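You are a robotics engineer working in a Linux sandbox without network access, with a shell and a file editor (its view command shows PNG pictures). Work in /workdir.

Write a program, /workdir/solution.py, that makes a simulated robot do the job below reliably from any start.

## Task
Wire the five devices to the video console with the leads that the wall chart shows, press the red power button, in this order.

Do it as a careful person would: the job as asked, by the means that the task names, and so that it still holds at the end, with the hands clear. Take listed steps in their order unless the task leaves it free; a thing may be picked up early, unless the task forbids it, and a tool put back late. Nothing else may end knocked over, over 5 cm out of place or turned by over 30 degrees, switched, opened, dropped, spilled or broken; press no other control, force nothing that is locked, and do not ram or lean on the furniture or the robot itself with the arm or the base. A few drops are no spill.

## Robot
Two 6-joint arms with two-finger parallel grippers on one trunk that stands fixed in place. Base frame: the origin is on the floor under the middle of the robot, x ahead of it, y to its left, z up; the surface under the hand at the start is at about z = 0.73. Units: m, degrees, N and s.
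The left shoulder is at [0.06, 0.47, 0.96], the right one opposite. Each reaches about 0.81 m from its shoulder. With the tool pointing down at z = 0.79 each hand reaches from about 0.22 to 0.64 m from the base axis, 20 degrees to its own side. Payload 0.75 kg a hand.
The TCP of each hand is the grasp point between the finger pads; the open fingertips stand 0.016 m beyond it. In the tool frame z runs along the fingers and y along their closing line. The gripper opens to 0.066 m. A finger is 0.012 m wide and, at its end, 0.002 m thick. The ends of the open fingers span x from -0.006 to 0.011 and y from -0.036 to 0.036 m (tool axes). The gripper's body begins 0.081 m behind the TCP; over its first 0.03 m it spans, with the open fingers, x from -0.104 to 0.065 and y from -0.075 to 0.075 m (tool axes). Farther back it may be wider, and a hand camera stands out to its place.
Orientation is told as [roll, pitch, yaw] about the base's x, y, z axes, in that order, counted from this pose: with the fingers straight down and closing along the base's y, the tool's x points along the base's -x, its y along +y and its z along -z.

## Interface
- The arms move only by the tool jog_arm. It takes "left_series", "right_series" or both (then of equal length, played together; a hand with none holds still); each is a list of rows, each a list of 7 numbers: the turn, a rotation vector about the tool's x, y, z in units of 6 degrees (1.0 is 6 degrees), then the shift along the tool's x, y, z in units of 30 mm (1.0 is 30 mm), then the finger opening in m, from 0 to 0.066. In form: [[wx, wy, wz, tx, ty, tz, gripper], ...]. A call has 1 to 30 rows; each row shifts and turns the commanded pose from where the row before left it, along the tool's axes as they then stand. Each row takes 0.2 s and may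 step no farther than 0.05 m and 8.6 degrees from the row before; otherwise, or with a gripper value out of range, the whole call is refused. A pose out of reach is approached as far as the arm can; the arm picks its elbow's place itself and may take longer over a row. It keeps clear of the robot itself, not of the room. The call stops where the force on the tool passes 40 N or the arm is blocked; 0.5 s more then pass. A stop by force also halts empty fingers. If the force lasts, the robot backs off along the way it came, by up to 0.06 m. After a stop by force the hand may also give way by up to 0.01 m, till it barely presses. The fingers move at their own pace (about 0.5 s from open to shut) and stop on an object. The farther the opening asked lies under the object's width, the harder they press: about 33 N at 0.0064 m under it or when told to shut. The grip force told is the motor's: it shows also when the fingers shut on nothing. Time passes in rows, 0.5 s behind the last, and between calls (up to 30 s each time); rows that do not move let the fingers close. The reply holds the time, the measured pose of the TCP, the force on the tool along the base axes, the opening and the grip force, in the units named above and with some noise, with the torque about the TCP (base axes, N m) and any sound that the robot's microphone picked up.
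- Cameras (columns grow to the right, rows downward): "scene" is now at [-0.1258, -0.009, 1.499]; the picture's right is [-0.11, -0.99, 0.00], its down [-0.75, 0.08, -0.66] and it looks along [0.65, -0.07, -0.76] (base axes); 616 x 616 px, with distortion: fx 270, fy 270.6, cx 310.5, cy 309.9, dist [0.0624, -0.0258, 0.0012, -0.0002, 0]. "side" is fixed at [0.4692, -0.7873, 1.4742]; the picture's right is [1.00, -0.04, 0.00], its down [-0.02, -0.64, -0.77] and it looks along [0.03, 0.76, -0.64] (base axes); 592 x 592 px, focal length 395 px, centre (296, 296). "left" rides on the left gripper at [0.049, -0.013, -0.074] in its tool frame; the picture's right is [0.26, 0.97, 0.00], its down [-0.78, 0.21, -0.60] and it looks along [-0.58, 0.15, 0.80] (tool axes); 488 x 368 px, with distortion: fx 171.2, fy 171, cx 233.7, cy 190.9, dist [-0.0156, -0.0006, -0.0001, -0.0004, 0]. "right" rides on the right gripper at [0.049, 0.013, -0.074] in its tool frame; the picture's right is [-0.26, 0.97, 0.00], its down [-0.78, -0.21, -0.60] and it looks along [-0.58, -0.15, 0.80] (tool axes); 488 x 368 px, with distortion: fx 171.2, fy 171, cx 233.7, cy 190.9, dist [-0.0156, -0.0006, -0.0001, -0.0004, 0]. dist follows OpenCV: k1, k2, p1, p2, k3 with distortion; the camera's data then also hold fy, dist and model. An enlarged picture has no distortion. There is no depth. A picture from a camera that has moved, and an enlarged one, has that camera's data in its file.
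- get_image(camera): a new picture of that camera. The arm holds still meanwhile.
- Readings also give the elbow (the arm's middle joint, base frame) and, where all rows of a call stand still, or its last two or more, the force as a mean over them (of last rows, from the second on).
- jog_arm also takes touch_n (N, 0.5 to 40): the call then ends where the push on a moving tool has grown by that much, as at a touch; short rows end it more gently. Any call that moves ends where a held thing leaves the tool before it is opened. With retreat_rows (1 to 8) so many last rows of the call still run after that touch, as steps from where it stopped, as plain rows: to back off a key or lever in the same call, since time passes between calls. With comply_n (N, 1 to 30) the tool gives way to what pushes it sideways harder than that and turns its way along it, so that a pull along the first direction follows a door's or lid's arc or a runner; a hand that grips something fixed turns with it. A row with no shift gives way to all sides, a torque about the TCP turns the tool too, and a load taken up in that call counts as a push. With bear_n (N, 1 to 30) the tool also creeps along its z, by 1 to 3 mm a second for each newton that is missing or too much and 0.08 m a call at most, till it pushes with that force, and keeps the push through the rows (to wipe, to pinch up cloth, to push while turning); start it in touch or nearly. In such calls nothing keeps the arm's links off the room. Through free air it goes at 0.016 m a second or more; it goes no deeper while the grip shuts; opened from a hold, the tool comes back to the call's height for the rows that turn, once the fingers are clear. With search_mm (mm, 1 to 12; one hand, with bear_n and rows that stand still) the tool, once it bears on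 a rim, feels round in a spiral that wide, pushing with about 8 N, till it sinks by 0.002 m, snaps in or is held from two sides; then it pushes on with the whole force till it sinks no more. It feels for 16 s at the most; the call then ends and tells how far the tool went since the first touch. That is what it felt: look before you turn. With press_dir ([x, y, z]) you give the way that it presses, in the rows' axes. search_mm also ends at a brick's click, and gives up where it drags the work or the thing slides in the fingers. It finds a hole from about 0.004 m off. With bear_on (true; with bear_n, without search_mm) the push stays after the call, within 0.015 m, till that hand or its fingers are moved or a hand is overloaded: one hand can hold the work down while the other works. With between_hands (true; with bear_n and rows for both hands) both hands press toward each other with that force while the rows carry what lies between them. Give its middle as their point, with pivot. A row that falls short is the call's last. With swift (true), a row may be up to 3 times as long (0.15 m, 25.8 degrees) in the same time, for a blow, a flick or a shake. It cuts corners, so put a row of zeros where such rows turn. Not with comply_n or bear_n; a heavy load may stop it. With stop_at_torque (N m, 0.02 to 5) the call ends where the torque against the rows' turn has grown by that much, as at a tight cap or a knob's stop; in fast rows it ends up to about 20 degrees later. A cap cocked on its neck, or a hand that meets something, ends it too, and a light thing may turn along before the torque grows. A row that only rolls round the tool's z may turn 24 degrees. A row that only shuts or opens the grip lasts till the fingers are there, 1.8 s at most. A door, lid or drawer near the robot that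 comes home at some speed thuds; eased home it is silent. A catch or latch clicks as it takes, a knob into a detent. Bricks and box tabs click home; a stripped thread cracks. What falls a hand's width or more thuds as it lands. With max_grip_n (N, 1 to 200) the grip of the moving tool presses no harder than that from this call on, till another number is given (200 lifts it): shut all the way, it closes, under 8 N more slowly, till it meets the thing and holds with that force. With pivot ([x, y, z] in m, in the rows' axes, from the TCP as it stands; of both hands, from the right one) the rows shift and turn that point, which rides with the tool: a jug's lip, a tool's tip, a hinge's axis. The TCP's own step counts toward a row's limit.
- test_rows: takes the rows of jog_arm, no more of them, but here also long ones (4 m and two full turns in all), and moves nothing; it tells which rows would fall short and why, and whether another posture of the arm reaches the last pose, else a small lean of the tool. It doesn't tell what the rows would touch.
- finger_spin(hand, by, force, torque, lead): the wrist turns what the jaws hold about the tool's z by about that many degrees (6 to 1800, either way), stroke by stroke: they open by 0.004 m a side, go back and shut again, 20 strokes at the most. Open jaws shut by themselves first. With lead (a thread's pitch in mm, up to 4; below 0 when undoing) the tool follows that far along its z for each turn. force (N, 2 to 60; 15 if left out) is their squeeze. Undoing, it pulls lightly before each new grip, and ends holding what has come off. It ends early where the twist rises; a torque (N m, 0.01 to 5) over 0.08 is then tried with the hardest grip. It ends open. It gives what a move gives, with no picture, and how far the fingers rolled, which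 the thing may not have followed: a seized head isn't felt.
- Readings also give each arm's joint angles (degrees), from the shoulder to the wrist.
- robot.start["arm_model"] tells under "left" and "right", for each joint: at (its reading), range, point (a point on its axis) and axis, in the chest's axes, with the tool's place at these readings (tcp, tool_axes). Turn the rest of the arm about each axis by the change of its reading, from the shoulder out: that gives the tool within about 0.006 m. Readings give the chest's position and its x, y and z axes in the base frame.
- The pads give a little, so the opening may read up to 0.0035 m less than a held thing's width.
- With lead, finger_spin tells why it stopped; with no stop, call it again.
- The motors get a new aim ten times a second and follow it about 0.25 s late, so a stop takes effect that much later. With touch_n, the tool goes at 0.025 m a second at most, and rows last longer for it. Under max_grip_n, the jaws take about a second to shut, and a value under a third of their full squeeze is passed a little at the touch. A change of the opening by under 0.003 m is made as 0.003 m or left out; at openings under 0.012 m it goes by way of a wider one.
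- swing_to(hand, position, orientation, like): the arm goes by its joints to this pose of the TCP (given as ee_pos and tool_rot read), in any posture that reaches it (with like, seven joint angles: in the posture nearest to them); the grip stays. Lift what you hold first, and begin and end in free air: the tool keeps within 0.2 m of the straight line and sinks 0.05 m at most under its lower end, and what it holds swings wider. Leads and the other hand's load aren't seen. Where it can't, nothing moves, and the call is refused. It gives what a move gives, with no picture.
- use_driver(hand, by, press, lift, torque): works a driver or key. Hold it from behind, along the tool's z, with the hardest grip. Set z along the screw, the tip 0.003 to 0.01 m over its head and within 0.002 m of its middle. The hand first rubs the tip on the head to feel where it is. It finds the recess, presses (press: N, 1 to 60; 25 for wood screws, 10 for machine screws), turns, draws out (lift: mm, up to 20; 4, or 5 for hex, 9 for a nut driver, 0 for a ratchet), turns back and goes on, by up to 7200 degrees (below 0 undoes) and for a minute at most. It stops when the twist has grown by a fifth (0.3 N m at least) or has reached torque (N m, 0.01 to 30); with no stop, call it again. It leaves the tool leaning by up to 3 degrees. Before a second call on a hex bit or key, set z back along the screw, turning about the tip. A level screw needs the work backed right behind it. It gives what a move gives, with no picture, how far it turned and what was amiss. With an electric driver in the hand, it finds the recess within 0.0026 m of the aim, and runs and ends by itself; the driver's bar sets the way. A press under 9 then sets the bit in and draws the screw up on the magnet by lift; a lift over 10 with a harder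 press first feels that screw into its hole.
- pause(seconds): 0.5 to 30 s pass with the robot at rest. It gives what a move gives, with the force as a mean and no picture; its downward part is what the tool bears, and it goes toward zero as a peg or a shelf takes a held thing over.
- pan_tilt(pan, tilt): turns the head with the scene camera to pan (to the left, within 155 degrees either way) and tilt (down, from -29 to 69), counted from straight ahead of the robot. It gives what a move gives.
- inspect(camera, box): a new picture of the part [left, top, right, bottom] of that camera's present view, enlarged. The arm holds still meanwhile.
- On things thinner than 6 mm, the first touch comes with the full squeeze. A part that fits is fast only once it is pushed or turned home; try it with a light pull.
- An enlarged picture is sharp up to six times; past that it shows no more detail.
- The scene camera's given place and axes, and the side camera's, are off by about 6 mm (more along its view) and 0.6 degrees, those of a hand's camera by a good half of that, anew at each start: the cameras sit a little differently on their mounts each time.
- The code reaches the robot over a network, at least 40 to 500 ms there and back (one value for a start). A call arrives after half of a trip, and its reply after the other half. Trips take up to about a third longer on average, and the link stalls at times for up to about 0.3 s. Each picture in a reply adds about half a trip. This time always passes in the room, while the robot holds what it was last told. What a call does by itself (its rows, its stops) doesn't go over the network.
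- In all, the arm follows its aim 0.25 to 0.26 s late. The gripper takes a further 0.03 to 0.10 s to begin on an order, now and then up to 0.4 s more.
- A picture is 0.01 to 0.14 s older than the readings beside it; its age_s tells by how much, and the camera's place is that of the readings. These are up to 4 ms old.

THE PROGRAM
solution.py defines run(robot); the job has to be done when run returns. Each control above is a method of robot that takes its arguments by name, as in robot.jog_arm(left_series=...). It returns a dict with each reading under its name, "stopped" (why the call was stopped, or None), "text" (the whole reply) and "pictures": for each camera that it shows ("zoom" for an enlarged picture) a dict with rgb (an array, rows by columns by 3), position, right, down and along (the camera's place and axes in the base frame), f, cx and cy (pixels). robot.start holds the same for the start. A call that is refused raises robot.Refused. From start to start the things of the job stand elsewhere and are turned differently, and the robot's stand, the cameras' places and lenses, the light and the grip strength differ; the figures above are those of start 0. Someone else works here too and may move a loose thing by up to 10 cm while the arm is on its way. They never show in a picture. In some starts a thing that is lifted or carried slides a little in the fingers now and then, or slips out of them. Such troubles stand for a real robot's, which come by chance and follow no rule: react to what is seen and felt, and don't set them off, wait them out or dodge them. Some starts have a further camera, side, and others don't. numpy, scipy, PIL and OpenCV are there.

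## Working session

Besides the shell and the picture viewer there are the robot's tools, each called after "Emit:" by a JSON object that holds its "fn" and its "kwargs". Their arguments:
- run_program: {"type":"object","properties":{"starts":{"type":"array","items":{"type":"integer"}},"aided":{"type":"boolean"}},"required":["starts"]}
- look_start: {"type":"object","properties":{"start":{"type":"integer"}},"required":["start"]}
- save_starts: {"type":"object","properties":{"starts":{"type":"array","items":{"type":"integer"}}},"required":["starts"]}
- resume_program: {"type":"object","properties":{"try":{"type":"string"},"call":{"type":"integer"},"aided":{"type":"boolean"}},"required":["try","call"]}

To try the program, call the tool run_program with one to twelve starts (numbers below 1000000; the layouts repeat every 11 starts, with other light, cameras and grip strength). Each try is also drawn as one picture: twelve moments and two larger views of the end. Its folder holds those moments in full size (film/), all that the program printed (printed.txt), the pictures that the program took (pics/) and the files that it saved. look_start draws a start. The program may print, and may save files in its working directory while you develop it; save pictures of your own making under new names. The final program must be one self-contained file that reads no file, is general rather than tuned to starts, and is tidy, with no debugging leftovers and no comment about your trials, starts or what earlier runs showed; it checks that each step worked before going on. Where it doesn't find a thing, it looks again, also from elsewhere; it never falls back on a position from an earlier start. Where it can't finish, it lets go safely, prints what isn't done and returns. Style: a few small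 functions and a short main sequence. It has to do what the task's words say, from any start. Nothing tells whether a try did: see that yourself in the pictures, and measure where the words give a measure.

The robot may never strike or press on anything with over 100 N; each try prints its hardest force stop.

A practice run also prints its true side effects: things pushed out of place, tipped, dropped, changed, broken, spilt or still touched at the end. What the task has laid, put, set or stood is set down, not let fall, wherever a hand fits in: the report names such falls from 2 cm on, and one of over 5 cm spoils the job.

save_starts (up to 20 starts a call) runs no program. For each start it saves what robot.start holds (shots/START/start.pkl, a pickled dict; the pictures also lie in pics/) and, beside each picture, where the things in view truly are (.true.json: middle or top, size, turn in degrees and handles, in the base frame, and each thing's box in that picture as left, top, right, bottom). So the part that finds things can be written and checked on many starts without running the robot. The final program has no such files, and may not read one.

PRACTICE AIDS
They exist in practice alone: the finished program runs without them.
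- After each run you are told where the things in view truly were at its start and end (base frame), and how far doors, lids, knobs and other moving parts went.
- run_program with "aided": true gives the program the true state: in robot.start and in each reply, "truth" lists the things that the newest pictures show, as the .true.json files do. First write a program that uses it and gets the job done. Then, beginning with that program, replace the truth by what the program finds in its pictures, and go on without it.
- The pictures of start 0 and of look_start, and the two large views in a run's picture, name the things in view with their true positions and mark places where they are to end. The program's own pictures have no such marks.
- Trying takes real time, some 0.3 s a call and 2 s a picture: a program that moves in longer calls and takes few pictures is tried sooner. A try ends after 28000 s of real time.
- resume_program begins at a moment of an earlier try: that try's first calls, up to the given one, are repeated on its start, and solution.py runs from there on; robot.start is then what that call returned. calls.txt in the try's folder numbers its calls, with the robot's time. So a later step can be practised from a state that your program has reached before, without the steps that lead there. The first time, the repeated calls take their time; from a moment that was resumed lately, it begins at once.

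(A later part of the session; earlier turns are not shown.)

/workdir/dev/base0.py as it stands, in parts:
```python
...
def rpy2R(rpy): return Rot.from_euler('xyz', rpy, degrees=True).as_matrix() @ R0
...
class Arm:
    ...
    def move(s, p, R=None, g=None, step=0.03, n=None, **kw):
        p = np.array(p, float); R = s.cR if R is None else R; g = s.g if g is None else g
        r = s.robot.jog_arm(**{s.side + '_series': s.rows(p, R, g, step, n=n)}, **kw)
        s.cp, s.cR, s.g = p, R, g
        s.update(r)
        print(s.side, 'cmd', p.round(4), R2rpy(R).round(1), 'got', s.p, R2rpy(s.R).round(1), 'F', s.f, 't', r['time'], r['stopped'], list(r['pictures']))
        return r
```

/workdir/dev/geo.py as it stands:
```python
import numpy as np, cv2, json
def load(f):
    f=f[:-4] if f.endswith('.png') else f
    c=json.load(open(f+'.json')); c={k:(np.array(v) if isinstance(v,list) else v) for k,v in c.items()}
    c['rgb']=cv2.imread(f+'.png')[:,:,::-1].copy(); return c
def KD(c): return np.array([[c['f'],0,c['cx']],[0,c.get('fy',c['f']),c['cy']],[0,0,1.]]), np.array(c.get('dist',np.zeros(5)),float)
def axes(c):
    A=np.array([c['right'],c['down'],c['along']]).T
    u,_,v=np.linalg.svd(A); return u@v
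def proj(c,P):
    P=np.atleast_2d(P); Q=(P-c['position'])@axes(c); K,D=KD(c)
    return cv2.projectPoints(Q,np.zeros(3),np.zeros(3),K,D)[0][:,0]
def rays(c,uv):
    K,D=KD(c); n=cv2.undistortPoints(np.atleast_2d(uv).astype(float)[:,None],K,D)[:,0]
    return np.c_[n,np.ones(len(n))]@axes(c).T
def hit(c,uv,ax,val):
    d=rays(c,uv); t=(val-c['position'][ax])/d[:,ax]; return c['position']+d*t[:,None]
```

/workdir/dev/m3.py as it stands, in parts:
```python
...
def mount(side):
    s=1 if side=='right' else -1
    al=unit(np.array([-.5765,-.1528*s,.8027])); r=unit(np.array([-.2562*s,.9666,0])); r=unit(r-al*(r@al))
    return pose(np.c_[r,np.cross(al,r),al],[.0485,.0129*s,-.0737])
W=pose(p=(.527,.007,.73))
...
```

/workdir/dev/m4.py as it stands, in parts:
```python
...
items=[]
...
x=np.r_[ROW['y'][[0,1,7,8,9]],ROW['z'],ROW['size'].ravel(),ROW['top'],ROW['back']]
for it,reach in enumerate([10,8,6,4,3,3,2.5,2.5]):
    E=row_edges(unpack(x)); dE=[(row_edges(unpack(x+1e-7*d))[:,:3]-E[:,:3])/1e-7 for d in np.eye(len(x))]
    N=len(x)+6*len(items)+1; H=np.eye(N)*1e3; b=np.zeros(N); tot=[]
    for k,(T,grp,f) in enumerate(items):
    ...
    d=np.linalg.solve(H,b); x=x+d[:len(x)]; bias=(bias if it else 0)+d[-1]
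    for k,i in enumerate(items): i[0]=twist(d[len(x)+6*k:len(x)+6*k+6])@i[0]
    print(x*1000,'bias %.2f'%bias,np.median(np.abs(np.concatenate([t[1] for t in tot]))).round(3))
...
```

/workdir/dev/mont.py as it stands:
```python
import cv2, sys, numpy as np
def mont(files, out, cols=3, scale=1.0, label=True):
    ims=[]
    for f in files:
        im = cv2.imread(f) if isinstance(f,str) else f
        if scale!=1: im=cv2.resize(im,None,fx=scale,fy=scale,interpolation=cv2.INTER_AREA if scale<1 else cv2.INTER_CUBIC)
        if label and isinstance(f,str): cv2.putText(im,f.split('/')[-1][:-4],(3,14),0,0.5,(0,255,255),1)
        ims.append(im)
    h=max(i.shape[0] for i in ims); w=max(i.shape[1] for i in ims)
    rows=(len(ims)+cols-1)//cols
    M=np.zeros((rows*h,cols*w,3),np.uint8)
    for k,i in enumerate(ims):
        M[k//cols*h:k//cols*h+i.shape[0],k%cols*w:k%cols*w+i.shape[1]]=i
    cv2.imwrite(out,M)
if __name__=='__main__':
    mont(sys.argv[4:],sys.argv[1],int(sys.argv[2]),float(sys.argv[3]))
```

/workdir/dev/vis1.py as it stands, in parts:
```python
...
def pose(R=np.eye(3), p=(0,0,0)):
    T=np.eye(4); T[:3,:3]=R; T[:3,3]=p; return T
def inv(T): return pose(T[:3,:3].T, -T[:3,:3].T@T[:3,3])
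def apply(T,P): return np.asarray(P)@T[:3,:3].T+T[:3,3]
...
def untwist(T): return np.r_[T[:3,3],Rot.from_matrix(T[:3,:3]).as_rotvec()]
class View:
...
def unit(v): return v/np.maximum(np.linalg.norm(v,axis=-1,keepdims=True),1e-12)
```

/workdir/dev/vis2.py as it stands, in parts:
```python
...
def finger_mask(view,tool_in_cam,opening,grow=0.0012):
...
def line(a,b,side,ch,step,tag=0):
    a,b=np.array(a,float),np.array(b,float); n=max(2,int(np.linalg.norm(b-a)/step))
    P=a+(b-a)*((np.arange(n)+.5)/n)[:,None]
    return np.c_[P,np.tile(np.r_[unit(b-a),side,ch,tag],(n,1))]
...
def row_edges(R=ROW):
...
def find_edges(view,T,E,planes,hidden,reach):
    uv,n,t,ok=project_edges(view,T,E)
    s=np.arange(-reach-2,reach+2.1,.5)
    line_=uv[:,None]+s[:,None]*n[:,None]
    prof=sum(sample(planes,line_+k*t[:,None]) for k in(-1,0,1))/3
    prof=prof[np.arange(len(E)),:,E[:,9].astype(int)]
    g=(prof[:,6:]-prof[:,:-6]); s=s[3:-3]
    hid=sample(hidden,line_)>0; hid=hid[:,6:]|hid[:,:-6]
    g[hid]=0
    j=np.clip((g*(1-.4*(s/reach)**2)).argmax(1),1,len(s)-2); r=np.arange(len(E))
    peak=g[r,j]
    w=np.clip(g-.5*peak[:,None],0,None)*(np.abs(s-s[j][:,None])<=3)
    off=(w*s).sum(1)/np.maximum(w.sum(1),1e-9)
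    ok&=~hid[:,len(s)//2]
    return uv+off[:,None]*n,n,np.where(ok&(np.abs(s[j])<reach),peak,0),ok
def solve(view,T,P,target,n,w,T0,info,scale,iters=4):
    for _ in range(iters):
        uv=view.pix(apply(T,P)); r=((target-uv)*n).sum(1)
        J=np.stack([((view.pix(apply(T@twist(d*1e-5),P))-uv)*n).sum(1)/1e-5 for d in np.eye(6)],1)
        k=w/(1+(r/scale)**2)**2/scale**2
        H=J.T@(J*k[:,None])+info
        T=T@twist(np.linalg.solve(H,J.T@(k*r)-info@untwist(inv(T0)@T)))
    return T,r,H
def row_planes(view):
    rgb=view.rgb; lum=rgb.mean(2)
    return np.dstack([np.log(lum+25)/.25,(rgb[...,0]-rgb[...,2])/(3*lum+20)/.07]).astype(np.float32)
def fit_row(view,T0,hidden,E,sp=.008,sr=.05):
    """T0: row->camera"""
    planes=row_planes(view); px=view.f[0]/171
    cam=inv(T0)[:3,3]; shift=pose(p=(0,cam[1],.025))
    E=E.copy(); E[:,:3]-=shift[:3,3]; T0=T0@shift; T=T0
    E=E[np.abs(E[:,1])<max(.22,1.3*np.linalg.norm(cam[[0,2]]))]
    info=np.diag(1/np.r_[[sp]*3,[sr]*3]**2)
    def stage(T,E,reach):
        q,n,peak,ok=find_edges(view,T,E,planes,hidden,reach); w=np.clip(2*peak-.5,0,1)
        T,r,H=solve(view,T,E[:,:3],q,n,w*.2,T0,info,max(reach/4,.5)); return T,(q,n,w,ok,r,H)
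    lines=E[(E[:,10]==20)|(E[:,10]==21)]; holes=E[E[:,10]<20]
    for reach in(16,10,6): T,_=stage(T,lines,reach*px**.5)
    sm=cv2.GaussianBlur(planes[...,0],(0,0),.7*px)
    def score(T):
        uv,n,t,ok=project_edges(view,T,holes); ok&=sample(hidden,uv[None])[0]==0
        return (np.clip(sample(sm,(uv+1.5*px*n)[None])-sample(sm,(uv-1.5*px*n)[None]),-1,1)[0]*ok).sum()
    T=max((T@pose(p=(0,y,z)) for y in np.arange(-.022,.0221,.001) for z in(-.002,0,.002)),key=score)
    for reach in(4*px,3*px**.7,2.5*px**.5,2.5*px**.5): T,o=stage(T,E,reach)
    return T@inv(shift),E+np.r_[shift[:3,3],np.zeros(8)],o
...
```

```bash
cd /workdir; cat > dev/kin.py <<'EOF'
from vis1 import *
R0=np.diag([-1.,1,-1])
def tool_pose(r,side): return pose(Rot.from_euler('xyz',r[side+'_tool_rot'],degrees=True).as_matrix()@R0,r[side+'_ee_pos'])
class Chain:
    def __init__(s,m,chest=(0,0,.96)):
        k=[0,1,3,4,5,6]; s.k=k
        s.at=np.radians(m['at'])[k]; s.range=np.radians(m['range'])[k]
        s.point=np.array(m['point'])[k]+chest; s.axis=unit(np.array(m['axis'])[k])
        s.tool=pose(Rot.from_matrix(np.array(m['tool_axes']).T).as_matrix(),np.array(m['tcp'])+chest)
    def forward(s,q):
        T=np.eye(4); ax=[];pt=[]
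        for a,p,d in zip(s.axis,s.point,q-s.at):
            ax.append(T[:3,:3]@a); pt.append(apply(T,p))
            R=cv2.Rodrigues(a*d)[0]; T=T@pose(R,p-R@p)
        T=T@s.tool; ax=np.array(ax)
        J=np.c_[np.cross(ax,T[:3,3]-np.array(pt))@T[:3,:3],ax@T[:3,:3]].T
        return T,J
    def inverse(s,T,q):
        for _ in range(30):
            F,J=s.forward(q); e=untwist(inv(F)@T)
            if np.abs(e).max()<1e-6: break
            q=q+np.clip(np.linalg.solve(J.T@J+1e-7*np.eye(6),J.T@e),-.3,.3)
        return q
EOF
sed -i 's/^ROW=dict.*/ROW=dict(y=np.array([.2548,.1682,.088,.044,0,-.044,-.088,-.1546,-.2438,-.3359]),z=.0252,/; s/^  size=np.array.*/  size=np.array([[.0064,.0064],[.0151,.0056],[.0044,.0044],[.0132,.0056]]),foot=0.0003,top=0.0469,back=0.1087)/' dev/vis2.py
python3 - <<'EOF'
s=open('dev/vis2.py').read()
s=s.replace("""    return np.dstack([np.log(lum+25)/.25,(rgb[...,0]-rgb[...,2])/(3*lum+20)/.07]).astype(np.float32)""","""    return np.dstack([lum/.25,(rgb[...,0]-rgb[...,2]-.25*lum)/.21,lum]).astype(np.float32)""")
s=s.replace("""    prof=prof[np.arange(len(E)),:,E[:,9].astype(int)]
    g=(prof[:,6:]-prof[:,:-6]); s=s[3:-3]""","""    level=cv2.blur(prof[...,-1],(25,1))[:,3:-3]+20
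    prof=prof[np.arange(len(E)),:,E[:,9].astype(int)]
    raw=(prof[:,6:]-prof[:,:-6]); g=raw/level; s=s[3:-3]""")
s=s.replace("w=np.clip(g-.5*peak[:,None],0,None)*","w=np.clip(raw-.5*raw[r,j][:,None],0,None)*")
s=s.replace("sm=cv2.GaussianBlur(planes[...,0],(0,0),.7*px)","sm=cv2.GaussianBlur(np.log(planes[...,-1]+25)*4,(0,0),.7*px)")
open('dev/vis2.py','w').write(s)
s=open('dev/m4.py').read()
s=s.replace("N=len(x)+6*len(items)+1","N=len(x)+6*len(items)+3")
s=s.replace("            sc=max","            full=v.f[0]<200; J[:,-3:-1]=n*full\n            sc=max")
s=s.replace("    for k,i in enumerate(items): i[0]","    for i in items[:-1]: i[1][0][0].c+=d[-3:-1]\n    print(items[0][1][0][0].c,end=' ')\n    for k,i in enumerate(items): i[0]")
s=s.replace("[10,8,6,4,3,3,2.5,2.5]","[10,8,6,5,4,4,4,4,4,4]")
open('dev/m4.py','w').write(s)
EOF
python3 dev/m3.py >/dev/null; python3 dev/m4.py | tail -42
```

```text
[233.22 190.53] [ 254.88  168.05 -154.38 -243.42 -335.77   25.72    6.52    6.54   15.25    5.69    4.51    4.42   13.28    5.66   47.81  109.16] bias -0.00 0.168
[233.23 190.53] [ 254.94  168.08 -154.41 -243.41 -335.75   25.75    6.52    6.55   15.25    5.7     4.51    4.42   13.28    5.66   47.85  109.13] bias -0.00 0.168
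[233.23 190.54] [ 254.98  168.09 -154.42 -243.4  -335.73   25.76    6.54    6.55   15.25    5.7     4.51    4.42   13.28    5.66   47.88  109.1 ] bias -0.00 0.167
/010_left.png {0: -0.11, 1: 0.05, 4: 0.19, 5: 0.28, 20: -0.12, 21: -0.13, 22: -0.0}
/010_left.png {0: -0.09, 1: -0.09, 20: 0.1, 21: 0.18, 22: 0.1}
/014_left.png {0: -0.27, 20: -0.03, 21: 0.06}
/017_left.png {1: -0.05, 20: -0.04, 21: 0.04}
/021_left.png {1: 0.04, 3: -0.11, 4: 0.06, 5: 0.58, 20: -0.04, 21: 0.0, 22: -0.01}
/024_left.png {1: 0.13, 2: 0.27, 20: 0.01, 21: 0.03}
/028_left.png {0: -0.19, 2: 0.05, 3: -0.14, 6: -0.11, 20: 0.55, 21: 0.37, 22: -0.02}
/028_left.png {2: 0.02, 3: 0.22, 20: -0.24, 21: -0.51}
/028_left.png {3: 0.42, 20: -0.08, 21: -0.13}
/032_left.png {0: 0.07, 2: 0.07, 3: -0.16, 4: 0.01, 7: 0.15, 20: -0.15, 21: -0.19, 22: 0.14}
/032_left.png {2: -0.16, 3: -0.12, 4: -0.11, 20: 0.2, 21: 0.2, 22: -0.03}
037_right.png {4: 0.05, 5: 0.13, 6: 0.16, 8: 0.02, 9: 0.15, 20: -0.17, 21: -0.33}
037_right.png {8: -0.23, 9: -0.15, 20: 0.35, 21: 0.13}
040_right.png {7: -0.06, 20: -0.02, 21: 0.02, 22: -0.06}
044_right.png {4: -0.02, 5: -0.11, 6: -0.03, 8: 0.16, 20: -0.07, 21: 0.1, 22: -0.02}
047_right.png {6: 0.11, 7: -0.37, 20: 0.0, 21: 0.39}
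051_right.png {8: 0.13, 20: 0.01, 21: -0.08}
054_right.png {2: 0.0, 5: -0.21, 6: 0.0, 8: 0.19, 20: 0.09, 21: 0.34, 22: -0.02}
054_right.png {5: 0.18, 6: 0.14, 20: -2.95, 21: -1.23}
054_right.png {6: 0.1, 20: -2.96, 21: -1.33}
059_right.png {1: 0.06, 2: 0.08, 5: 0.3, 6: 0.04, 7: 0.28, 9: 0.25, 20: -0.13, 21: -0.19, 22: 0.15}
059_right.png {5: -0.14, 6: -0.06, 7: -0.2, 20: 0.48, 21: 0.22, 22: 0.03}
scene {0: -0.11, 1: 0.04, 2: -0.04, 3: -0.13, 4: 0.09, 20: -0.24, 21: 0.3, 22: 0.03}
scene {2: -0.07, 3: -0.25, 4: -0.01, 5: -0.23, 6: -0.04, 7: -0.22, 20: 0.09, 21: -0.03, 22: -0.03}
scene {6: -0.04, 7: -0.14, 8: 0.01, 9: 0.03, 20: -0.29, 21: 0.21, 22: 0.05}
/010_left.png [397. 204. 850.] dp [-6.16 -6.32 -1.05] dr [ 0.52 -1.45 -3.85]
/014_left.png [465. 236. 786.] dp [ 2.75 -2.61 -0.61] dr [ 1.17  0.19 -2.37]
/017_left.png [458. 139. 786.] dp [ 1.91 -2.3  -1.02] dr [ 0.43  0.07 -2.69]
/021_left.png [435. 117. 778.] dp [-0.86  1.54 -0.16] dr [ 0.8  -2.37 -3.15]
/024_left.png [457. 266. 781.] dp [ 3.57  2.43 -1.74] dr [ 1.13 -0.3  -3.33]
/028_left.png [471.  83. 787.] dp [-10.35  -5.36   1.34] dr [ 0.32 -0.62 -4.44]
/032_left.png [402.  62. 842.] dp [-7.35 -6.85 -0.8 ] dr [ 0.53 -1.61 -3.48]
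037_right.png [ 398. -255.  850.] dp [-0.31 -5.79 -3.66] dr [-0.13 -0.84  1.49]
040_right.png [ 436. -197.  785.] dp [ 4.37 -2.78  0.42] dr [ 1.37 -0.31  1.39]
044_right.png [458. -75. 786.] dp [ 3.87 -3.77  1.2 ] dr [1.27 0.07 1.73]
047_right.png [ 448. -108.  780.] dp [11.29 -5.28  3.09] dr [3.52 2.08 2.82]
051_right.png [ 424. -228.  779.] dp [ 3.7  -5.31 -1.17] dr [ 1.18 -3.58  1.48]
054_right.png [470. -63. 786.] dp [ 1.3  -6.82 -0.87] dr [-0.62  0.27  1.48]
059_right.png [403. -81. 843.] dp [ 1.46 -7.25 -2.56] dr [-0.3  -0.17  1.86]
```

```bash
cd /workdir; sed -i 's/^ROW=dict.*/ROW=dict(y=np.array([.255,.168,.088,.044,0,-.044,-.088,-.1544,-.2434,-.3357]),z=.0258,/; s/^  size=np.array.*/  size=np.array([[.0065,.0065],[.01525,.0057],[.0045,.0045],[.0133,.0057]]),foot=0.0003,top=0.0479,back=0.1091)/' dev/vis2.py
cat > dev/m5.py <<'EOF'
import sys; sys.path.insert(0,'dev')
from m3 import *
from kin import *
import matplotlib
EOF
python3 -c "import matplotlib" ; cat > dev/m5.py <<'EOF'
import sys; sys.path.insert(0,'dev')
from m3 import *
from kin import *
np.set_printoptions(precision=2,suppress=True,linewidth=200,floatmode='fixed',sign=' ')
am,log=pickle.load(open(f'runs/005_start{sys.argv[1]}/log.pkl','rb'))
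E0=row_edges(); ch={s:Chain(am[s]) for s in am}; C=np.eye(4); out=[]
for i,d in enumerate(log):
    side=d['side']; v=View(d['pic']); M=mount(side); c=ch[side]
    q0=np.radians(d['r2'][side+'_joint angles'])[c.k]; rd=tool_pose(d['r2'],side)
    qr=c.inverse(rd,q0); qc=c.inverse(pose(d['cR'],d['cp']),q0)
    h=finger_mask(v,inv(M)@pose(p=(0,0,.002)),.066,.004)
    T,E,o=fit_row(v,inv(v.T@C)@W,h,E0)
    T,E,o=fit_row(v,T,h,E0)
    C=inv(v.T)@W@inv(T) if d['tag']!='wide' else np.eye(4)
    tr=W@inv(T)@inv(M); rc=v.T@inv(M); good=(o[2]>.3)&(abs(o[4])<1)
    dq=c.inverse(tr,q0)-c.inverse(rc,q0)
    out.append(dict(tag=d['tag'],side=side,q=q0,tr=tr,rc=rc,good=good.sum()/o[3].sum(),H=o[5],dq=dq,qc=qc,qr=qr))
    if len(sys.argv)>2 and d['tag'] in sys.argv[2].split(','):
        print(d['tag'],'cmd',(d['cp']*1000)%100,'rd',(rd[:3,3]*1000)%100,'qc-qr',np.degrees(qc-qr),'dp',(tr[:3,3]-rc[:3,3])*1000,'dq',np.degrees(dq),'%.2f'%out[-1]['good'])
pickle.dump(out,open(f'tmp/err{sys.argv[1]}.pkl','wb'))
if len(sys.argv)>2: print(np.degrees(out[0]['q']),np.degrees(out[0]['qr']))
EOF
python3 dev/m5.py 0 step0,step1,step2
```

```text
Traceback (most recent call last):
  File "<string>", line 1, in <module>
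    import matplotlib
ModuleNotFoundError: No module named 'matplotlib'
Traceback (most recent call last):
  File "/workdir/dev/m5.py", line 9, in <module>
    q0=np.radians(d['r2'][side+'_joint angles'])[c.k]; rd=tool_pose(d['r2'],side)
                  ~~~~~~~^^^^^^^^^^^^^^^^^^^^^^
KeyError: 'left_joint angles'
```

```bash
cd /workdir; python3 -c "
import pickle
am,log=pickle.load(open('runs/005_start0/log.pkl','rb')); print(log[0]['r2']); print(list(log[0]['r']))"
sed -i "s/d\['r2'\]/d['r']/g" dev/m5.py; python3 dev/m5.py 0 step0,step1,step2
```

```text
{'stopped': None, 'text': 'taken', 'taken': ''}
['stopped', 'text', 'time', 'left_ee_pos', 'left_tool_rot', 'left_force', 'left_ft_torque', 'left_grip_width', 'left_grip_force', 'left_joint angles', 'left_elbow', 'right_ee_pos', 'right_tool_rot', 'right_force', 'right_ft_torque', 'right_grip_width', 'right_grip_force', 'right_joint angles', 'right_elbow', "left joints allow a turn about the tool's z of", 'chest position', 'chest axes', 'head pan, tilt']
step1 cmd [ 70.00  82.00  85.00] rd [ 68.20  78.70  83.10] qc-qr [-0.25 -0.38  0.45 -0.54 -0.01  0.30] dp [-7.42 -6.20  0.20] dq [ 1.15 -0.63  1.77 -2.56 -1.83 -0.01] 1.00
step1 cmd [ 70.00  84.00  85.00] rd [ 68.40  78.70  82.80] qc-qr [-0.34 -0.62  0.87 -0.70 -0.05  0.51] dp [-7.04 -6.44  0.05] dq [ 1.13 -0.53  1.58 -2.47 -1.74 -0.12] 1.00
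step1 cmd [ 70.00  86.00  85.00] rd [ 68.70  80.70  81.50] qc-qr [-0.34 -0.90  1.17 -0.80 -0.28  0.59] dp [-7.07 -6.26  0.04] dq [ 1.12 -0.56  1.67 -2.52 -1.80 -0.06] 1.00
step1 cmd [ 70.00  88.00  85.00] rd [ 66.60  83.90  77.70] qc-qr [-0.43 -1.12  0.85 -0.77 -0.20  0.55] dp [-6.97 -6.50  0.09] dq [ 1.17 -0.44  1.37 -2.38 -1.44 -0.04] 1.00
step1 cmd [ 70.00  90.00  85.00] rd [ 67.40  85.40  77.50] qc-qr [-0.41 -1.31  1.17 -0.86 -0.35  0.60] dp [-7.01 -6.69  0.11] dq [ 1.18 -0.42  1.34 -2.39 -1.42 -0.04] 1.00
step1 cmd [ 70.00  88.00  85.00] rd [ 67.10  85.90  77.10] qc-qr [-0.28 -1.06  0.57 -0.59 -0.10  0.38] dp [-6.95 -6.59  0.14] dq [ 1.16 -0.45  1.39 -2.37 -1.50 -0.08] 1.00
step1 cmd [ 70.00  86.00  85.00] rd [ 67.20  85.70  77.60] qc-qr [-0.15 -0.81  0.18 -0.50  0.03  0.27] dp [-7.22 -6.71  0.27] dq [ 1.20 -0.47  1.39 -2.39 -1.44 -0.05] 1.00
step1 cmd [ 70.00  84.00  85.00] rd [ 68.20  85.00  79.00] qc-qr [ 0.04 -0.58  0.05 -0.60  0.04  0.37] dp [-7.06 -6.71  0.11] dq [ 1.20 -0.42  1.34 -2.42 -1.40 -0.01] 1.00
step1 cmd [ 70.00  82.00  85.00] rd [ 69.80  83.40  81.90] qc-qr [ 0.17 -0.30  0.09 -0.56 -0.06  0.32] dp [-7.14 -6.32 -0.02] dq [ 1.13 -0.58  1.72 -2.54 -1.87 -0.04] 1.00
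step1 cmd [ 70.00  80.00  85.00] rd [ 71.20  82.00  84.30] qc-qr [ 0.32 -0.06  0.11 -0.63 -0.13  0.35] dp [-7.32 -6.27 -0.05] dq [ 1.13 -0.62  1.81 -2.52 -1.94 -0.06] 1.00
step1 cmd [ 70.00  78.00  85.00] rd [ 71.60  81.30  85.30] qc-qr [ 0.44  0.22 -0.25 -0.46  0.07  0.19] dp [-7.04 -6.54 -0.19] dq [ 1.13 -0.53  1.66 -2.50 -1.87 -0.10] 1.00
step1 cmd [ 70.00  76.00  85.00] rd [ 71.60  78.30  86.10] qc-qr [ 0.35  0.22 -0.10 -0.41 -0.02  0.05] dp [-7.20 -6.53  0.13] dq [ 1.15 -0.59  1.71 -2.53 -1.85 -0.06] 1.00
step1 cmd [ 70.00  74.00  85.00] rd [ 71.60  76.10  85.90] qc-qr [ 0.35  0.19 -0.10 -0.41  0.05  0.12] dp [-7.32 -6.22  0.15] dq [ 1.13 -0.64  1.81 -2.50 -1.89 -0.10] 1.00
step1 cmd [ 70.00  72.00  85.00] rd [ 72.20  74.50  86.30] qc-qr [ 0.41  0.21 -0.04 -0.45 -0.03  0.15] dp [-7.24 -6.34 -0.05] dq [ 1.14 -0.61  1.79 -2.55 -1.92 -0.04] 1.00
step1 cmd [ 70.00  70.00  85.00] rd [ 72.00  72.10  85.60] qc-qr [ 0.37  0.09  0.03 -0.41 -0.02  0.06] dp [-7.27 -6.49  0.08] dq [ 1.14 -0.61  1.76 -2.46 -1.91 -0.13] 1.00
step1 cmd [ 70.00  72.00  85.00] rd [ 72.00  71.60  85.60] qc-qr [ 0.19 -0.18  0.54 -0.43 -0.18  0.02] dp [-7.35 -6.27 -0.09] dq [ 1.14 -0.62  1.83 -2.51 -1.94 -0.07] 1.00
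step1 cmd [ 70.00  74.00  85.00] rd [ 71.30  72.10  84.80] qc-qr [ 0.09 -0.34  0.72 -0.62 -0.12  0.17] dp [-7.22 -6.67  0.26] dq [ 1.16 -0.59  1.70 -2.49 -1.85 -0.07] 1.00
step1 cmd [ 70.00  76.00  85.00] rd [ 69.30  74.50  81.30] qc-qr [-0.07 -0.62  0.56 -0.52 -0.13  0.21] dp [-7.07 -6.32  0.11] dq [ 1.12 -0.58  1.70 -2.46 -1.84 -0.14] 1.00
step1 cmd [ 70.00  78.00  85.00] rd [ 67.80  76.10  78.50] qc-qr [-0.21 -0.91  0.58 -0.57 -0.12  0.38] dp [-7.19 -6.44  0.27] dq [ 1.12 -0.60  1.66 -2.35 -1.81 -0.23] 1.00
step1 cmd [ 70.00  80.00  85.00] rd [ 66.70  77.20  76.80] qc-qr [-0.34 -1.12  0.66 -0.60 -0.10  0.41] dp [-7.03 -6.33  0.16] dq [ 1.10 -0.57  1.62 -2.32 -1.78 -0.24] 1.00
step2 cmd [ 70.00  80.00  87.00] rd [ 66.70  77.40  77.20] qc-qr [-0.37 -1.35  0.74 -0.45 -0.14  0.13] dp [-6.98 -6.40  0.21] dq [ 1.10 -0.56  1.60 -2.32 -1.77 -0.24] 1.00
step2 cmd [ 70.00  80.00  89.00] rd [ 67.10  77.80  78.90] qc-qr [-0.29 -1.35  0.66 -0.43  0.00  0.07] dp [-7.10 -6.27  0.29] dq [ 1.11 -0.61  1.70 -2.39 -1.84 -0.22] 1.00
step2 cmd [ 70.00  80.00  91.00] rd [ 67.10  77.80  81.20] qc-qr [-0.30 -1.33  0.69 -0.44 -0.09 -0.00] dp [-6.94 -6.31  0.05] dq [ 1.11 -0.56  1.65 -2.42 -1.82 -0.17] 1.00
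step2 cmd [ 70.00  80.00  93.00] rd [ 66.80  78.40  84.10] qc-qr [-0.29 -1.05  0.30 -0.26  0.13 -0.18] dp [-7.10 -6.30  0.20] dq [ 1.13 -0.60  1.71 -2.43 -1.85 -0.14] 1.00
step2 cmd [ 70.00  80.00  95.00] rd [ 66.20  79.10  83.80] qc-qr [-0.31 -1.32  0.39 -0.31 -0.07 -0.22] dp [-6.90 -6.28  0.27] dq [ 1.13 -0.58  1.65 -2.44 -1.79 -0.15] 1.00
step2 cmd [ 70.00  80.00  93.00] rd [ 66.30  79.10  84.20] qc-qr [-0.30 -1.06  0.42 -0.51 -0.31  0.04] dp [-6.99 -6.22  0.24] dq [ 1.12 -0.61  1.70 -2.45 -1.84 -0.15] 1.00
step2 cmd [ 70.00  80.00  91.00] rd [ 66.70  78.00  84.80] qc-qr [-0.29 -0.78  0.41 -0.67 -0.16  0.37] dp [-7.02 -6.31  0.24] dq [ 1.12 -0.60  1.70 -2.44 -1.86 -0.16] 1.00
step2 cmd [ 70.00  80.00  89.00] rd [ 67.00  78.10  84.90] qc-qr [-0.27 -0.52  0.34 -0.67 -0.23  0.55] dp [-7.12 -6.26  0.25] dq [ 1.13 -0.62  1.74 -2.48 -1.88 -0.13] 1.00
step2 cmd [ 70.00  80.00  87.00] rd [ 67.30  77.80  85.20] qc-qr [-0.25 -0.25  0.29 -0.73 -0.22  0.61] dp [-6.97 -6.43 -0.04] dq [ 1.12 -0.55  1.65 -2.44 -1.86 -0.17] 1.00
step2 cmd [ 70.00  80.00  85.00] rd [ 67.50  77.50  85.30] qc-qr [-0.26 -0.01  0.25 -0.76 -0.27  0.70] dp [-6.98 -6.41 -0.07] dq [ 1.12 -0.54  1.64 -2.46 -1.83 -0.14] 1.00
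step2 cmd [ 70.00  80.00  83.00] rd [ 68.00  77.00  85.60] qc-qr [-0.24  0.22  0.28 -0.85 -0.30  0.80] dp [-7.17 -6.14  0.27] dq [ 1.12 -0.63  1.75 -2.51 -1.85 -0.10] 1.00
step2 cmd [ 70.00  80.00  81.00] rd [ 68.20  76.70  84.40] qc-qr [-0.27  0.27  0.33 -0.77 -0.37  0.58] dp [-7.06 -6.35  0.13] dq [ 1.12 -0.56  1.65 -2.47 -1.80 -0.12] 1.00
step2 cmd [ 70.00  80.00  79.00] rd [ 68.30  76.70  82.80] qc-qr [-0.26  0.31  0.35 -0.81 -0.40  0.64] dp [-7.13 -6.28  0.15] dq [ 1.11 -0.59  1.71 -2.50 -1.85 -0.10] 1.00
step2 cmd [ 70.00  80.00  77.00] rd [ 68.20  77.00  79.80] qc-qr [-0.22  0.23  0.31 -0.89 -0.31  0.70] dp [-7.26 -6.11  0.22] dq [ 1.10 -0.63  1.75 -2.43 -1.86 -0.18] 1.00
step2 cmd [ 70.00  80.00  75.00] rd [ 68.50  76.70  77.50] qc-qr [-0.25  0.12  0.43 -0.73 -0.36  0.46] dp [-7.17 -6.49  0.25] dq [ 1.10 -0.58  1.63 -2.36 -1.80 -0.24] 1.00
step2 cmd [ 70.00  80.00  77.00] rd [ 68.60  76.70  77.50] qc-qr [-0.24 -0.13  0.46 -0.58 -0.19  0.27] dp [-7.22 -6.53  0.29] dq [ 1.11 -0.58  1.62 -2.37 -1.78 -0.22] 1.00
step2 cmd [ 70.00  80.00  79.00] rd [ 68.60  77.00  77.40] qc-qr [-0.22 -0.34  0.40 -0.39  0.04  0.04] dp [-7.33 -6.33  0.21] dq [ 1.10 -0.62  1.71 -2.37 -1.84 -0.22] 1.00
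step2 cmd [ 70.00  80.00  81.00] rd [ 68.30  77.40  77.40] qc-qr [-0.23 -0.57  0.44 -0.35  0.02 -0.16] dp [-7.03 -6.69  0.26] dq [ 1.17 -0.44  1.33 -2.31 -1.40 -0.13] 1.00
step2 cmd [ 70.00  80.00  83.00] rd [ 67.50  78.40  76.90] qc-qr [-0.24 -0.78  0.37 -0.37 -0.04 -0.18] dp [-7.03 -6.68  0.10] dq [ 1.17 -0.43  1.35 -2.33 -1.44 -0.10] 1.00
step2 cmd [ 70.00  80.00  85.00] rd [ 67.10  79.30  76.70] qc-qr [-0.21 -1.00  0.37 -0.45 -0.10  0.00] dp [-6.88 -6.71  0.12] dq [ 1.17 -0.40  1.30 -2.31 -1.40 -0.12] 1.00
step0 cmd [ 72.00  80.00  85.00] rd [ 67.10  79.20  76.90] qc-qr [-0.37 -0.79  0.04 -0.48 -0.10  0.02] dp [-7.03 -6.79  0.04] dq [ 1.20 -0.40  1.33 -2.36 -1.42 -0.05] 1.00
step0 cmd [ 74.00  80.00  85.00] rd [ 68.90  79.30  77.90] qc-qr [-0.38 -0.58 -0.19 -0.35  0.03 -0.10] dp [-7.03 -6.13  0.40] dq [ 1.09 -0.64  1.73 -2.38 -1.85 -0.23] 1.00
step0 cmd [ 76.00  80.00  85.00] rd [ 70.60  78.20  80.30] qc-qr [-0.50 -0.37 -0.09 -0.40 -0.21 -0.13] dp [-6.92 -6.41  0.08] dq [ 1.11 -0.56  1.65 -2.42 -1.83 -0.18] 1.00
step0 cmd [ 78.00  80.00  85.00] rd [ 73.60  78.80  81.90] qc-qr [-0.37 -0.15 -0.20 -0.39 -0.11 -0.17] dp [-7.03 -6.17  0.08] dq [ 1.10 -0.62  1.79 -2.52 -1.93 -0.09] 1.00
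step0 cmd [ 80.00  80.00  85.00] rd [ 76.10  78.60  83.60] qc-qr [-0.31  0.07 -0.30 -0.41  0.03 -0.06] dp [-7.17 -6.01  0.21] dq [ 1.11 -0.67  1.86 -2.54 -1.93 -0.08] 1.00
step0 cmd [ 78.00  80.00  85.00] rd [ 76.40  78.60  83.70] qc-qr [-0.12 -0.19  0.24 -0.61 -0.16  0.29] dp [-7.14 -6.06  0.18] dq [ 1.11 -0.66  1.85 -2.55 -1.93 -0.07] 1.00
step0 cmd [ 76.00  80.00  85.00] rd [ 76.60  78.60  83.80] qc-qr [ 0.06 -0.37  0.60 -0.64 -0.14  0.44] dp [-7.13 -6.11  0.16] dq [ 1.12 -0.65  1.82 -2.55 -1.90 -0.06] 1.00
step0 cmd [ 74.00  80.00  85.00] rd [ 75.60  79.90  82.30] qc-qr [ 0.23 -0.56  0.67 -0.69 -0.13  0.50] dp [-7.08 -6.49  0.23] dq [ 1.14 -0.60  1.72 -2.54 -1.85 -0.06] 1.00
step0 cmd [ 72.00  80.00  85.00] rd [ 74.10  80.90  80.60] qc-qr [ 0.32 -0.78  0.76 -0.69 -0.19  0.54] dp [-7.11 -6.23  0.21] dq [ 1.11 -0.63  1.76 -2.47 -1.86 -0.14] 1.00
step0 cmd [ 70.00  80.00  85.00] rd [ 70.50  81.90  77.70] qc-qr [ 0.23 -0.98  0.57 -0.60 -0.26  0.41] dp [-7.03 -6.43  0.17] dq [ 1.11 -0.58  1.65 -2.38 -1.81 -0.21] 1.00
step0 cmd [ 68.00  80.00  85.00] rd [ 68.70  81.70  76.60] qc-qr [ 0.24 -1.15  0.67 -0.55 -0.19  0.35] dp [-7.29 -6.64  0.25] dq [ 1.19 -0.51  1.48 -2.37 -1.52 -0.07] 1.00
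step0 cmd [ 66.00  80.00  85.00] rd [ 66.00  81.00  76.20] qc-qr [ 0.16 -1.23  0.76 -0.71 -0.26  0.40] dp [-7.17 -6.85  0.13] dq [ 1.23 -0.39  1.27 -2.34 -1.31 -0.01] 1.00
step0 cmd [ 64.00  80.00  85.00] rd [ 64.90  82.50  75.50] qc-qr [ 0.32 -1.26  0.65 -0.61 -0.16  0.42] dp [-6.79 -6.71 -0.03] dq [ 1.15 -0.40  1.31 -2.28 -1.47 -0.17] 1.00
step0 cmd [ 62.00  80.00  85.00] rd [ 63.20  82.50  75.40] qc-qr [ 0.35 -1.30  0.70 -0.63 -0.16  0.46] dp [-6.89 -6.70  0.33] dq [ 1.16 -0.44  1.30 -2.21 -1.42 -0.21] 1.00
step0 cmd [ 60.00  80.00  85.00] rd [ 61.20  81.70  75.90] qc-qr [ 0.31 -1.32  0.85 -0.73 -0.24  0.64] dp [-6.96 -6.63  0.02] dq [ 1.15 -0.42  1.34 -2.24 -1.48 -0.18] 1.00
step0 cmd [ 62.00  80.00  85.00] rd [ 61.00  81.50  76.00] qc-qr [ 0.11 -1.07  0.38 -0.57 -0.05  0.27] dp [-6.96 -6.59  0.11] dq [ 1.13 -0.45  1.37 -2.20 -1.54 -0.25] 1.00
step0 cmd [ 64.00  80.00  85.00] rd [ 61.00  81.30  76.20] qc-qr [-0.10 -0.90  0.07 -0.43 -0.10  0.01] dp [-6.96 -6.41  0.10] dq [ 1.11 -0.50  1.48 -2.22 -1.65 -0.27] 1.00
step0 cmd [ 66.00  80.00  85.00] rd [ 61.50  80.70  77.50] qc-qr [-0.24 -0.60 -0.22 -0.45 -0.02 -0.01] dp [-6.81 -6.77  0.24] dq [ 1.18 -0.39  1.23 -2.27 -1.35 -0.15] 1.00
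step0 cmd [ 68.00  80.00  85.00] rd [ 63.40  79.70  79.10] qc-qr [-0.30 -0.43 -0.23 -0.47  0.03  0.02] dp [-7.24 -6.45  0.10] dq [ 1.18 -0.48  1.47 -2.39 -1.52 -0.06] 1.00
step0 cmd [ 70.00  80.00  85.00] rd [ 66.20  78.80  81.60] qc-qr [-0.30 -0.24 -0.11 -0.43 -0.03  0.02] dp [-7.00 -6.36  0.02] dq [ 1.12 -0.54  1.62 -2.45 -1.79 -0.13] 1.00
[ 51.60  44.80  80.60 -36.10  40.80  76.30] [ 51.60  44.84  80.64 -36.15  40.76  76.38]
```

```bash
cd /workdir; python3 dev/m5.py 3; python3 dev/m5.py 6; cat > dev/m6.py <<'EOF'
import sys; sys.path.insert(0,'dev')
from m3 import *
from kin import *
np.set_printoptions(precision=2,suppress=True,linewidth=200,floatmode='fixed',sign=' ')
for st in (0,3,6):
    am,_=pickle.load(open(f'runs/005_start{st}/log.pkl','rb')); out=pickle.load(open(f'tmp/err{st}.pkl','rb'))
    for side in('left','right'):
        c=Chain(am[side]); A=[];b=[];Ws=[]
        D=[d for d in out if d['side']==side and d['tag']=='wide' and d['good']>.9]
        for d in D:
            F,J=c.forward(d['q']); e=untwist(inv(d['rc'])@d['tr'])
            Rw=d['rc'][:3,:3].T
            A.append(np.c_[J,np.eye(6),np.r_[Rw,np.zeros((3,3))]]); b.append(e)
        sig=np.r_[[.001]*3,np.radians([.35]*3)]
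        pr=np.r_[np.radians([1.5]*3+[3]*3),[.003]*3,np.radians([.35]*3),[.001]*3]
        AA=np.vstack([a/sig[:,None] for a in A]+[np.diag(1/pr)]); bb=np.r_[np.concatenate([x/sig for x in b]),np.zeros(15)]
        x=np.linalg.lstsq(AA,bb,rcond=None)[0]; r=np.array([bi-a@x for a,bi in zip(A,b)])
        print(st,side,len(D),'dq',np.degrees(x[:6]),'mount',x[6:9]*1e3,np.degrees(x[9:12]),'w',x[12:]*1e3)
        print('     raw',np.array(b)[:,:3].std(0)*1e3,np.degrees(np.array(b)[:,3:].std(0)),'res',r[:,:3].std(0)*1e3,np.degrees(r[:,3:].std(0)))
        L=np.degrees([d['qc']-d['qr'] for d in D]); print('     lead min',L.min(0),'max',L.max(0))
    for tag in('step1','step2','step0'):
        L=np.degrees([d['qc']-d['qr'] for d in out if d['tag']==tag]); print('   ',tag,L.min(0),L.max(0))
EOF
python3 dev/m6.py
```

```text
0 left 15 dq [ 0.67  0.43 -0.32 -1.25 -1.19 -1.82] mount [ 5.21  1.86 -3.71] [-0.08 -0.32  0.02] w [-0.63 -0.25  0.06]
     raw [ 1.41  0.91  0.80] [ 0.42  0.25  0.21] res [ 0.47  0.72  0.40] [ 0.20  0.12  0.19]
     lead min [-0.48 -1.36 -0.74 -1.47 -0.62 -1.50] max [ 0.54  0.68  1.26  0.50  0.54  1.04]
0 right 16 dq [-0.75  0.25  0.06  0.65 -0.44 -2.38] mount [ 1.14 -1.29 -2.94] [-0.39 -0.45 -0.03] w [ 0.36 -0.54 -0.06]
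     raw [ 0.84  1.46  0.65] [ 0.19  0.21  0.20] res [ 0.40  0.85  0.31] [ 0.16  0.14  0.16]
     lead min [-0.61 -1.69 -0.78 -0.74 -0.69 -1.24] max [ 0.46  0.45  1.42  1.17  0.32  0.94]
    step1 [-0.43 -1.31 -0.25 -0.86 -0.35  0.02] [ 0.44  0.22  1.17 -0.41  0.07  0.60]
    step2 [-0.37 -1.35  0.25 -0.89 -0.40 -0.22] [-0.21  0.31  0.74 -0.26  0.13  0.80]
    step0 [-0.50 -1.32 -0.30 -0.73 -0.26 -0.17] [ 0.35  0.07  0.85 -0.35  0.03  0.64]
3 left 16 dq [-0.82 -0.11 -0.36  1.83  0.56  1.70] mount [ 0.98  1.72 -0.56] [ 0.31  0.01 -0.02] w [ 0.90  0.03 -0.15]
     raw [ 0.48  1.63  0.67] [ 0.42  0.27  0.16] res [ 0.43  0.79  0.37] [ 0.28  0.21  0.14]
     lead min [-0.34 -1.18 -1.02 -1.42 -0.46 -1.03] max [ 0.36  0.79  0.83  0.48  0.44  1.17]
3 right 16 dq [-0.09  0.02  0.25  0.82 -1.43  1.32] mount [ 3.08  1.33  0.09] [ 0.00 -0.29  0.02] w [-0.07 -0.68 -0.46]
     raw [ 1.29  0.59  0.52] [ 0.17  0.56  0.13] res [ 0.34  0.63  0.45] [ 0.14  0.18  0.13]
     lead min [-0.33 -1.36 -0.76 -0.32 -0.53 -1.50] max [ 0.43  0.50  0.67  1.50  0.24  0.40]
    step1 [-0.38 -1.03 -0.36 -0.89 -0.50 -0.02] [ 0.27  0.37  0.90 -0.43  0.07  0.78]
    step2 [-0.30 -1.45  0.38 -0.90 -0.53 -0.12] [-0.17  0.30  0.56 -0.42  0.04  0.81]
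    step0 [-0.44 -1.40 -0.27 -0.96 -0.34 -0.11] [ 0.32  0.14  0.89 -0.41 -0.03  0.89]
6 left 13 dq [-1.29 -0.22 -0.40  3.73  0.67  3.91] mount [ 3.10  2.06  3.34] [ 0.32 -0.21 -0.05] w [ 0.42 -0.46 -0.98]
     raw [ 1.64  1.79  1.20] [ 0.89  0.62  0.34] res [ 1.53  1.23  0.69] [ 0.45  0.57  0.33]
     lead min [-0.24 -1.13 -0.92 -1.78 -0.55 -0.87] max [ 0.54  0.72  1.04  0.62  0.92  1.38]
6 right 16 dq [ 0.25 -0.48  0.49  0.79 -2.63  0.84] mount [ 1.86 -3.07  0.64] [ 0.20 -0.19  0.01] w [-0.97  0.50 -0.35]
     raw [ 3.37  1.16  0.83] [ 0.31  0.91  0.12] res [ 0.63  0.85  0.61] [ 0.17  0.21  0.14]
     lead min [-0.43 -1.50 -0.63 -0.06 -1.07 -1.15] max [ 0.60  0.40  1.04  1.49  0.07  0.42]
    step1 [-0.36 -0.92 -0.49 -0.99 -0.64 -0.19] [ 0.40  0.48  1.19 -0.08 -0.04  0.88]
    step2 [-0.29 -1.38  0.30 -0.53 -0.50 -0.19] [-0.14  0.47  0.72 -0.04 -0.07  0.74]
    step0 [-0.45 -1.39 -0.35 -0.52 -0.46 -0.35] [ 0.37  0.07  1.02 -0.03 -0.09  0.65]
```

```bash
cd /workdir; (cat dev/vis1.py; grep -v "^from vis1" dev/kin.py; grep -v "^R0" dev/base0.py | sed '1a R0 = np.diag([-1.0, 1.0, -1.0])') > dev/base1.py; cat dev/base1.py > solution.py; cat >> solution.py <<'EOF'
def run(robot):
    L, R = Arm(robot, 'left'), Arm(robot, 'right')
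    log=[]
    import builtins; pr=builtins.print
    global print
    print=lambda *a,**k:None
    c=Chain(robot.start['arm_model']['left'])
    L.move([0.47,0.12,0.785],rpy2R([0,-30,0]))
    q=c.inverse(pose(L.cR,L.cp),np.radians(L.r['left_joint angles'])[c.k])
    def go(q,tag):
        T,_=c.forward(q); L.move(T[:3,3],T[:3,:3]); log.append((tag,q.copy(),c.inverse(pose(L.R,L.p),q),L.p.copy(),L.f.copy(),L.r['time']))
    for j,(st,n) in enumerate([(.06,24),(.08,32),(.08,28),(.1,16),(.1,16),(.1,14)]):
        for s in [1]*n+[-1]*n:
            q[j]+=np.radians(st*s); go(q,j)
    pickle.dump(log,open('log.pkl','wb'))
    pr('done')
EOF
```

```text
(no output)
```

Emit:
{"fn": "run_program", "kwargs": {"starts": [0]}}

```text
start 0: the program ran to its end; ended at 222 s after 261 calls; force stops 0; side effects: none; picture: runs/006_start0/film.png
truly, at the start (base frame, m): yellow lead middle [0.317, -0.094, 0.732]; yellow plug middle [0.415, -0.008, 0.736], turned -64.0 degrees; yellow plug middle [0.446, -0.073, 0.736], turned -64.0 degrees; red lead middle [0.35, 0.24, 0.732]; red plug middle [0.462, 0.307, 0.735], turned -75.0 degrees; red plug middle [0.48, 0.237, 0.735], turned -75.0 degrees; green lead middle [0.345, 0.039, 0.732]; green plug middle [0.437, 0.134, 0.736], turned -59.0 degrees; green plug middle [0.473, 0.072, 0.736], turned -59.0 degrees; blue lead middle [0.295, -0.353, 0.732]; blue plug middle [0.398, -0.274, 0.735], turned -68.0 degrees; blue plug middle [0.424, -0.34, 0.735], turned -68.0 degrees; white lead middle [0.289, -0.223, 0.732]; white plug middle [0.382, -0.133, 0.735], turned -62.0 degrees; white plug middle [0.416, -0.196, 0.735], turned -62.0 degrees; red power button middle [0.591, -0.063, 0.789], slid to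 -0.0 (shut 0.0, open 0.003)
truly, at the end (base frame, m): yellow lead middle [0.317, -0.094, 0.732]; yellow plug middle [0.415, -0.008, 0.736], turned -64.0 degrees; yellow plug middle [0.446, -0.073, 0.736], turned -64.0 degrees; red lead middle [0.35, 0.24, 0.732]; red plug middle [0.462, 0.307, 0.735], turned -75.0 degrees; red plug middle [0.48, 0.237, 0.735], turned -75.0 degrees; green lead middle [0.345, 0.039, 0.732]; green plug middle [0.437, 0.134, 0.736], turned -59.0 degrees; green plug middle [0.473, 0.072, 0.736], turned -59.0 degrees; blue lead middle [0.295, -0.353, 0.732]; blue plug middle [0.398, -0.274, 0.735], turned -68.0 degrees; blue plug middle [0.424, -0.34, 0.735], turned -68.0 degrees; white lead middle [0.289, -0.223, 0.732]; white plug middle [0.382, -0.133, 0.735], turned -62.0 degrees; white plug middle [0.416, -0.196, 0.735], turned -62.0 degrees; red power button middle [0.591, -0.063, 0.789], slid to -0.0 (shut 0.0, open 0.003)
truly, parts that move: red power button slides from 0 (shut) to 3 (open) mm: -0 at the start, -0 to -0 on the way, -0 at the end
done
```

```bash
cd /workdir; cat > dev/plot.py <<'EOF'
import numpy as np, cv2
def plot(series,w=620,h=360,title=''):
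    im=np.full((h,w,3),255,np.uint8); X=np.concatenate([s[0] for s in series]); Y=np.concatenate([s[1] for s in series])
    x0,x1,y0,y1=X.min(),X.max(),Y.min(),Y.max()
    f=lambda x,y:(int(50+(x-x0)/(x1-x0+1e-9)*(w-60)),int(h-25-(y-y0)/(y1-y0+1e-9)*(h-45)))
    for t in np.linspace(0,1,6):
        y=y0+t*(y1-y0); cv2.line(im,f(x0,y),f(x1,y),(225,225,225)); cv2.putText(im,'%.2f'%y,(2,f(x0,y)[1]),0,.4,(0,0,0))
        x=x0+t*(x1-x0); cv2.line(im,f(x,y0),f(x,y1),(225,225,225)); cv2.putText(im,'%.2f'%x,(f(x,y0)[0]-25,h-8),0,.4,(0,0,0))
    for s,col in zip(series,[(200,0,0),(0,140,0),(0,0,220),(150,0,150),(0,150,150),(0,0,0)]):
        p=[f(x,y) for x,y in zip(*s)]
        for a,b in zip(p,p[1:]): cv2.line(im,a,b,col,1,cv2.LINE_AA)
        for a in p: cv2.circle(im,a,2,col,-1)
    cv2.putText(im,title,(60,14),0,.5,(0,0,0)); return im
EOF
python3 - <<'EOF'
import sys; sys.path.insert(0,'dev')
from plot import *; from mont import mont; import pickle
log=pickle.load(open('runs/006_start0/log.pkl','rb'))
mont([plot([(np.degrees([l[1][j] for l in log if l[0]==j]),np.degrees([l[2][j] for l in log if l[0]==j]))],title=f'joint {j}: read vs cmd') for j in range(6)],'tmp/a.png',3)
print(log[0][-1],log[1][-1],log[2][-1])
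EOF
```

```text
3.8 4.7 5.5
```

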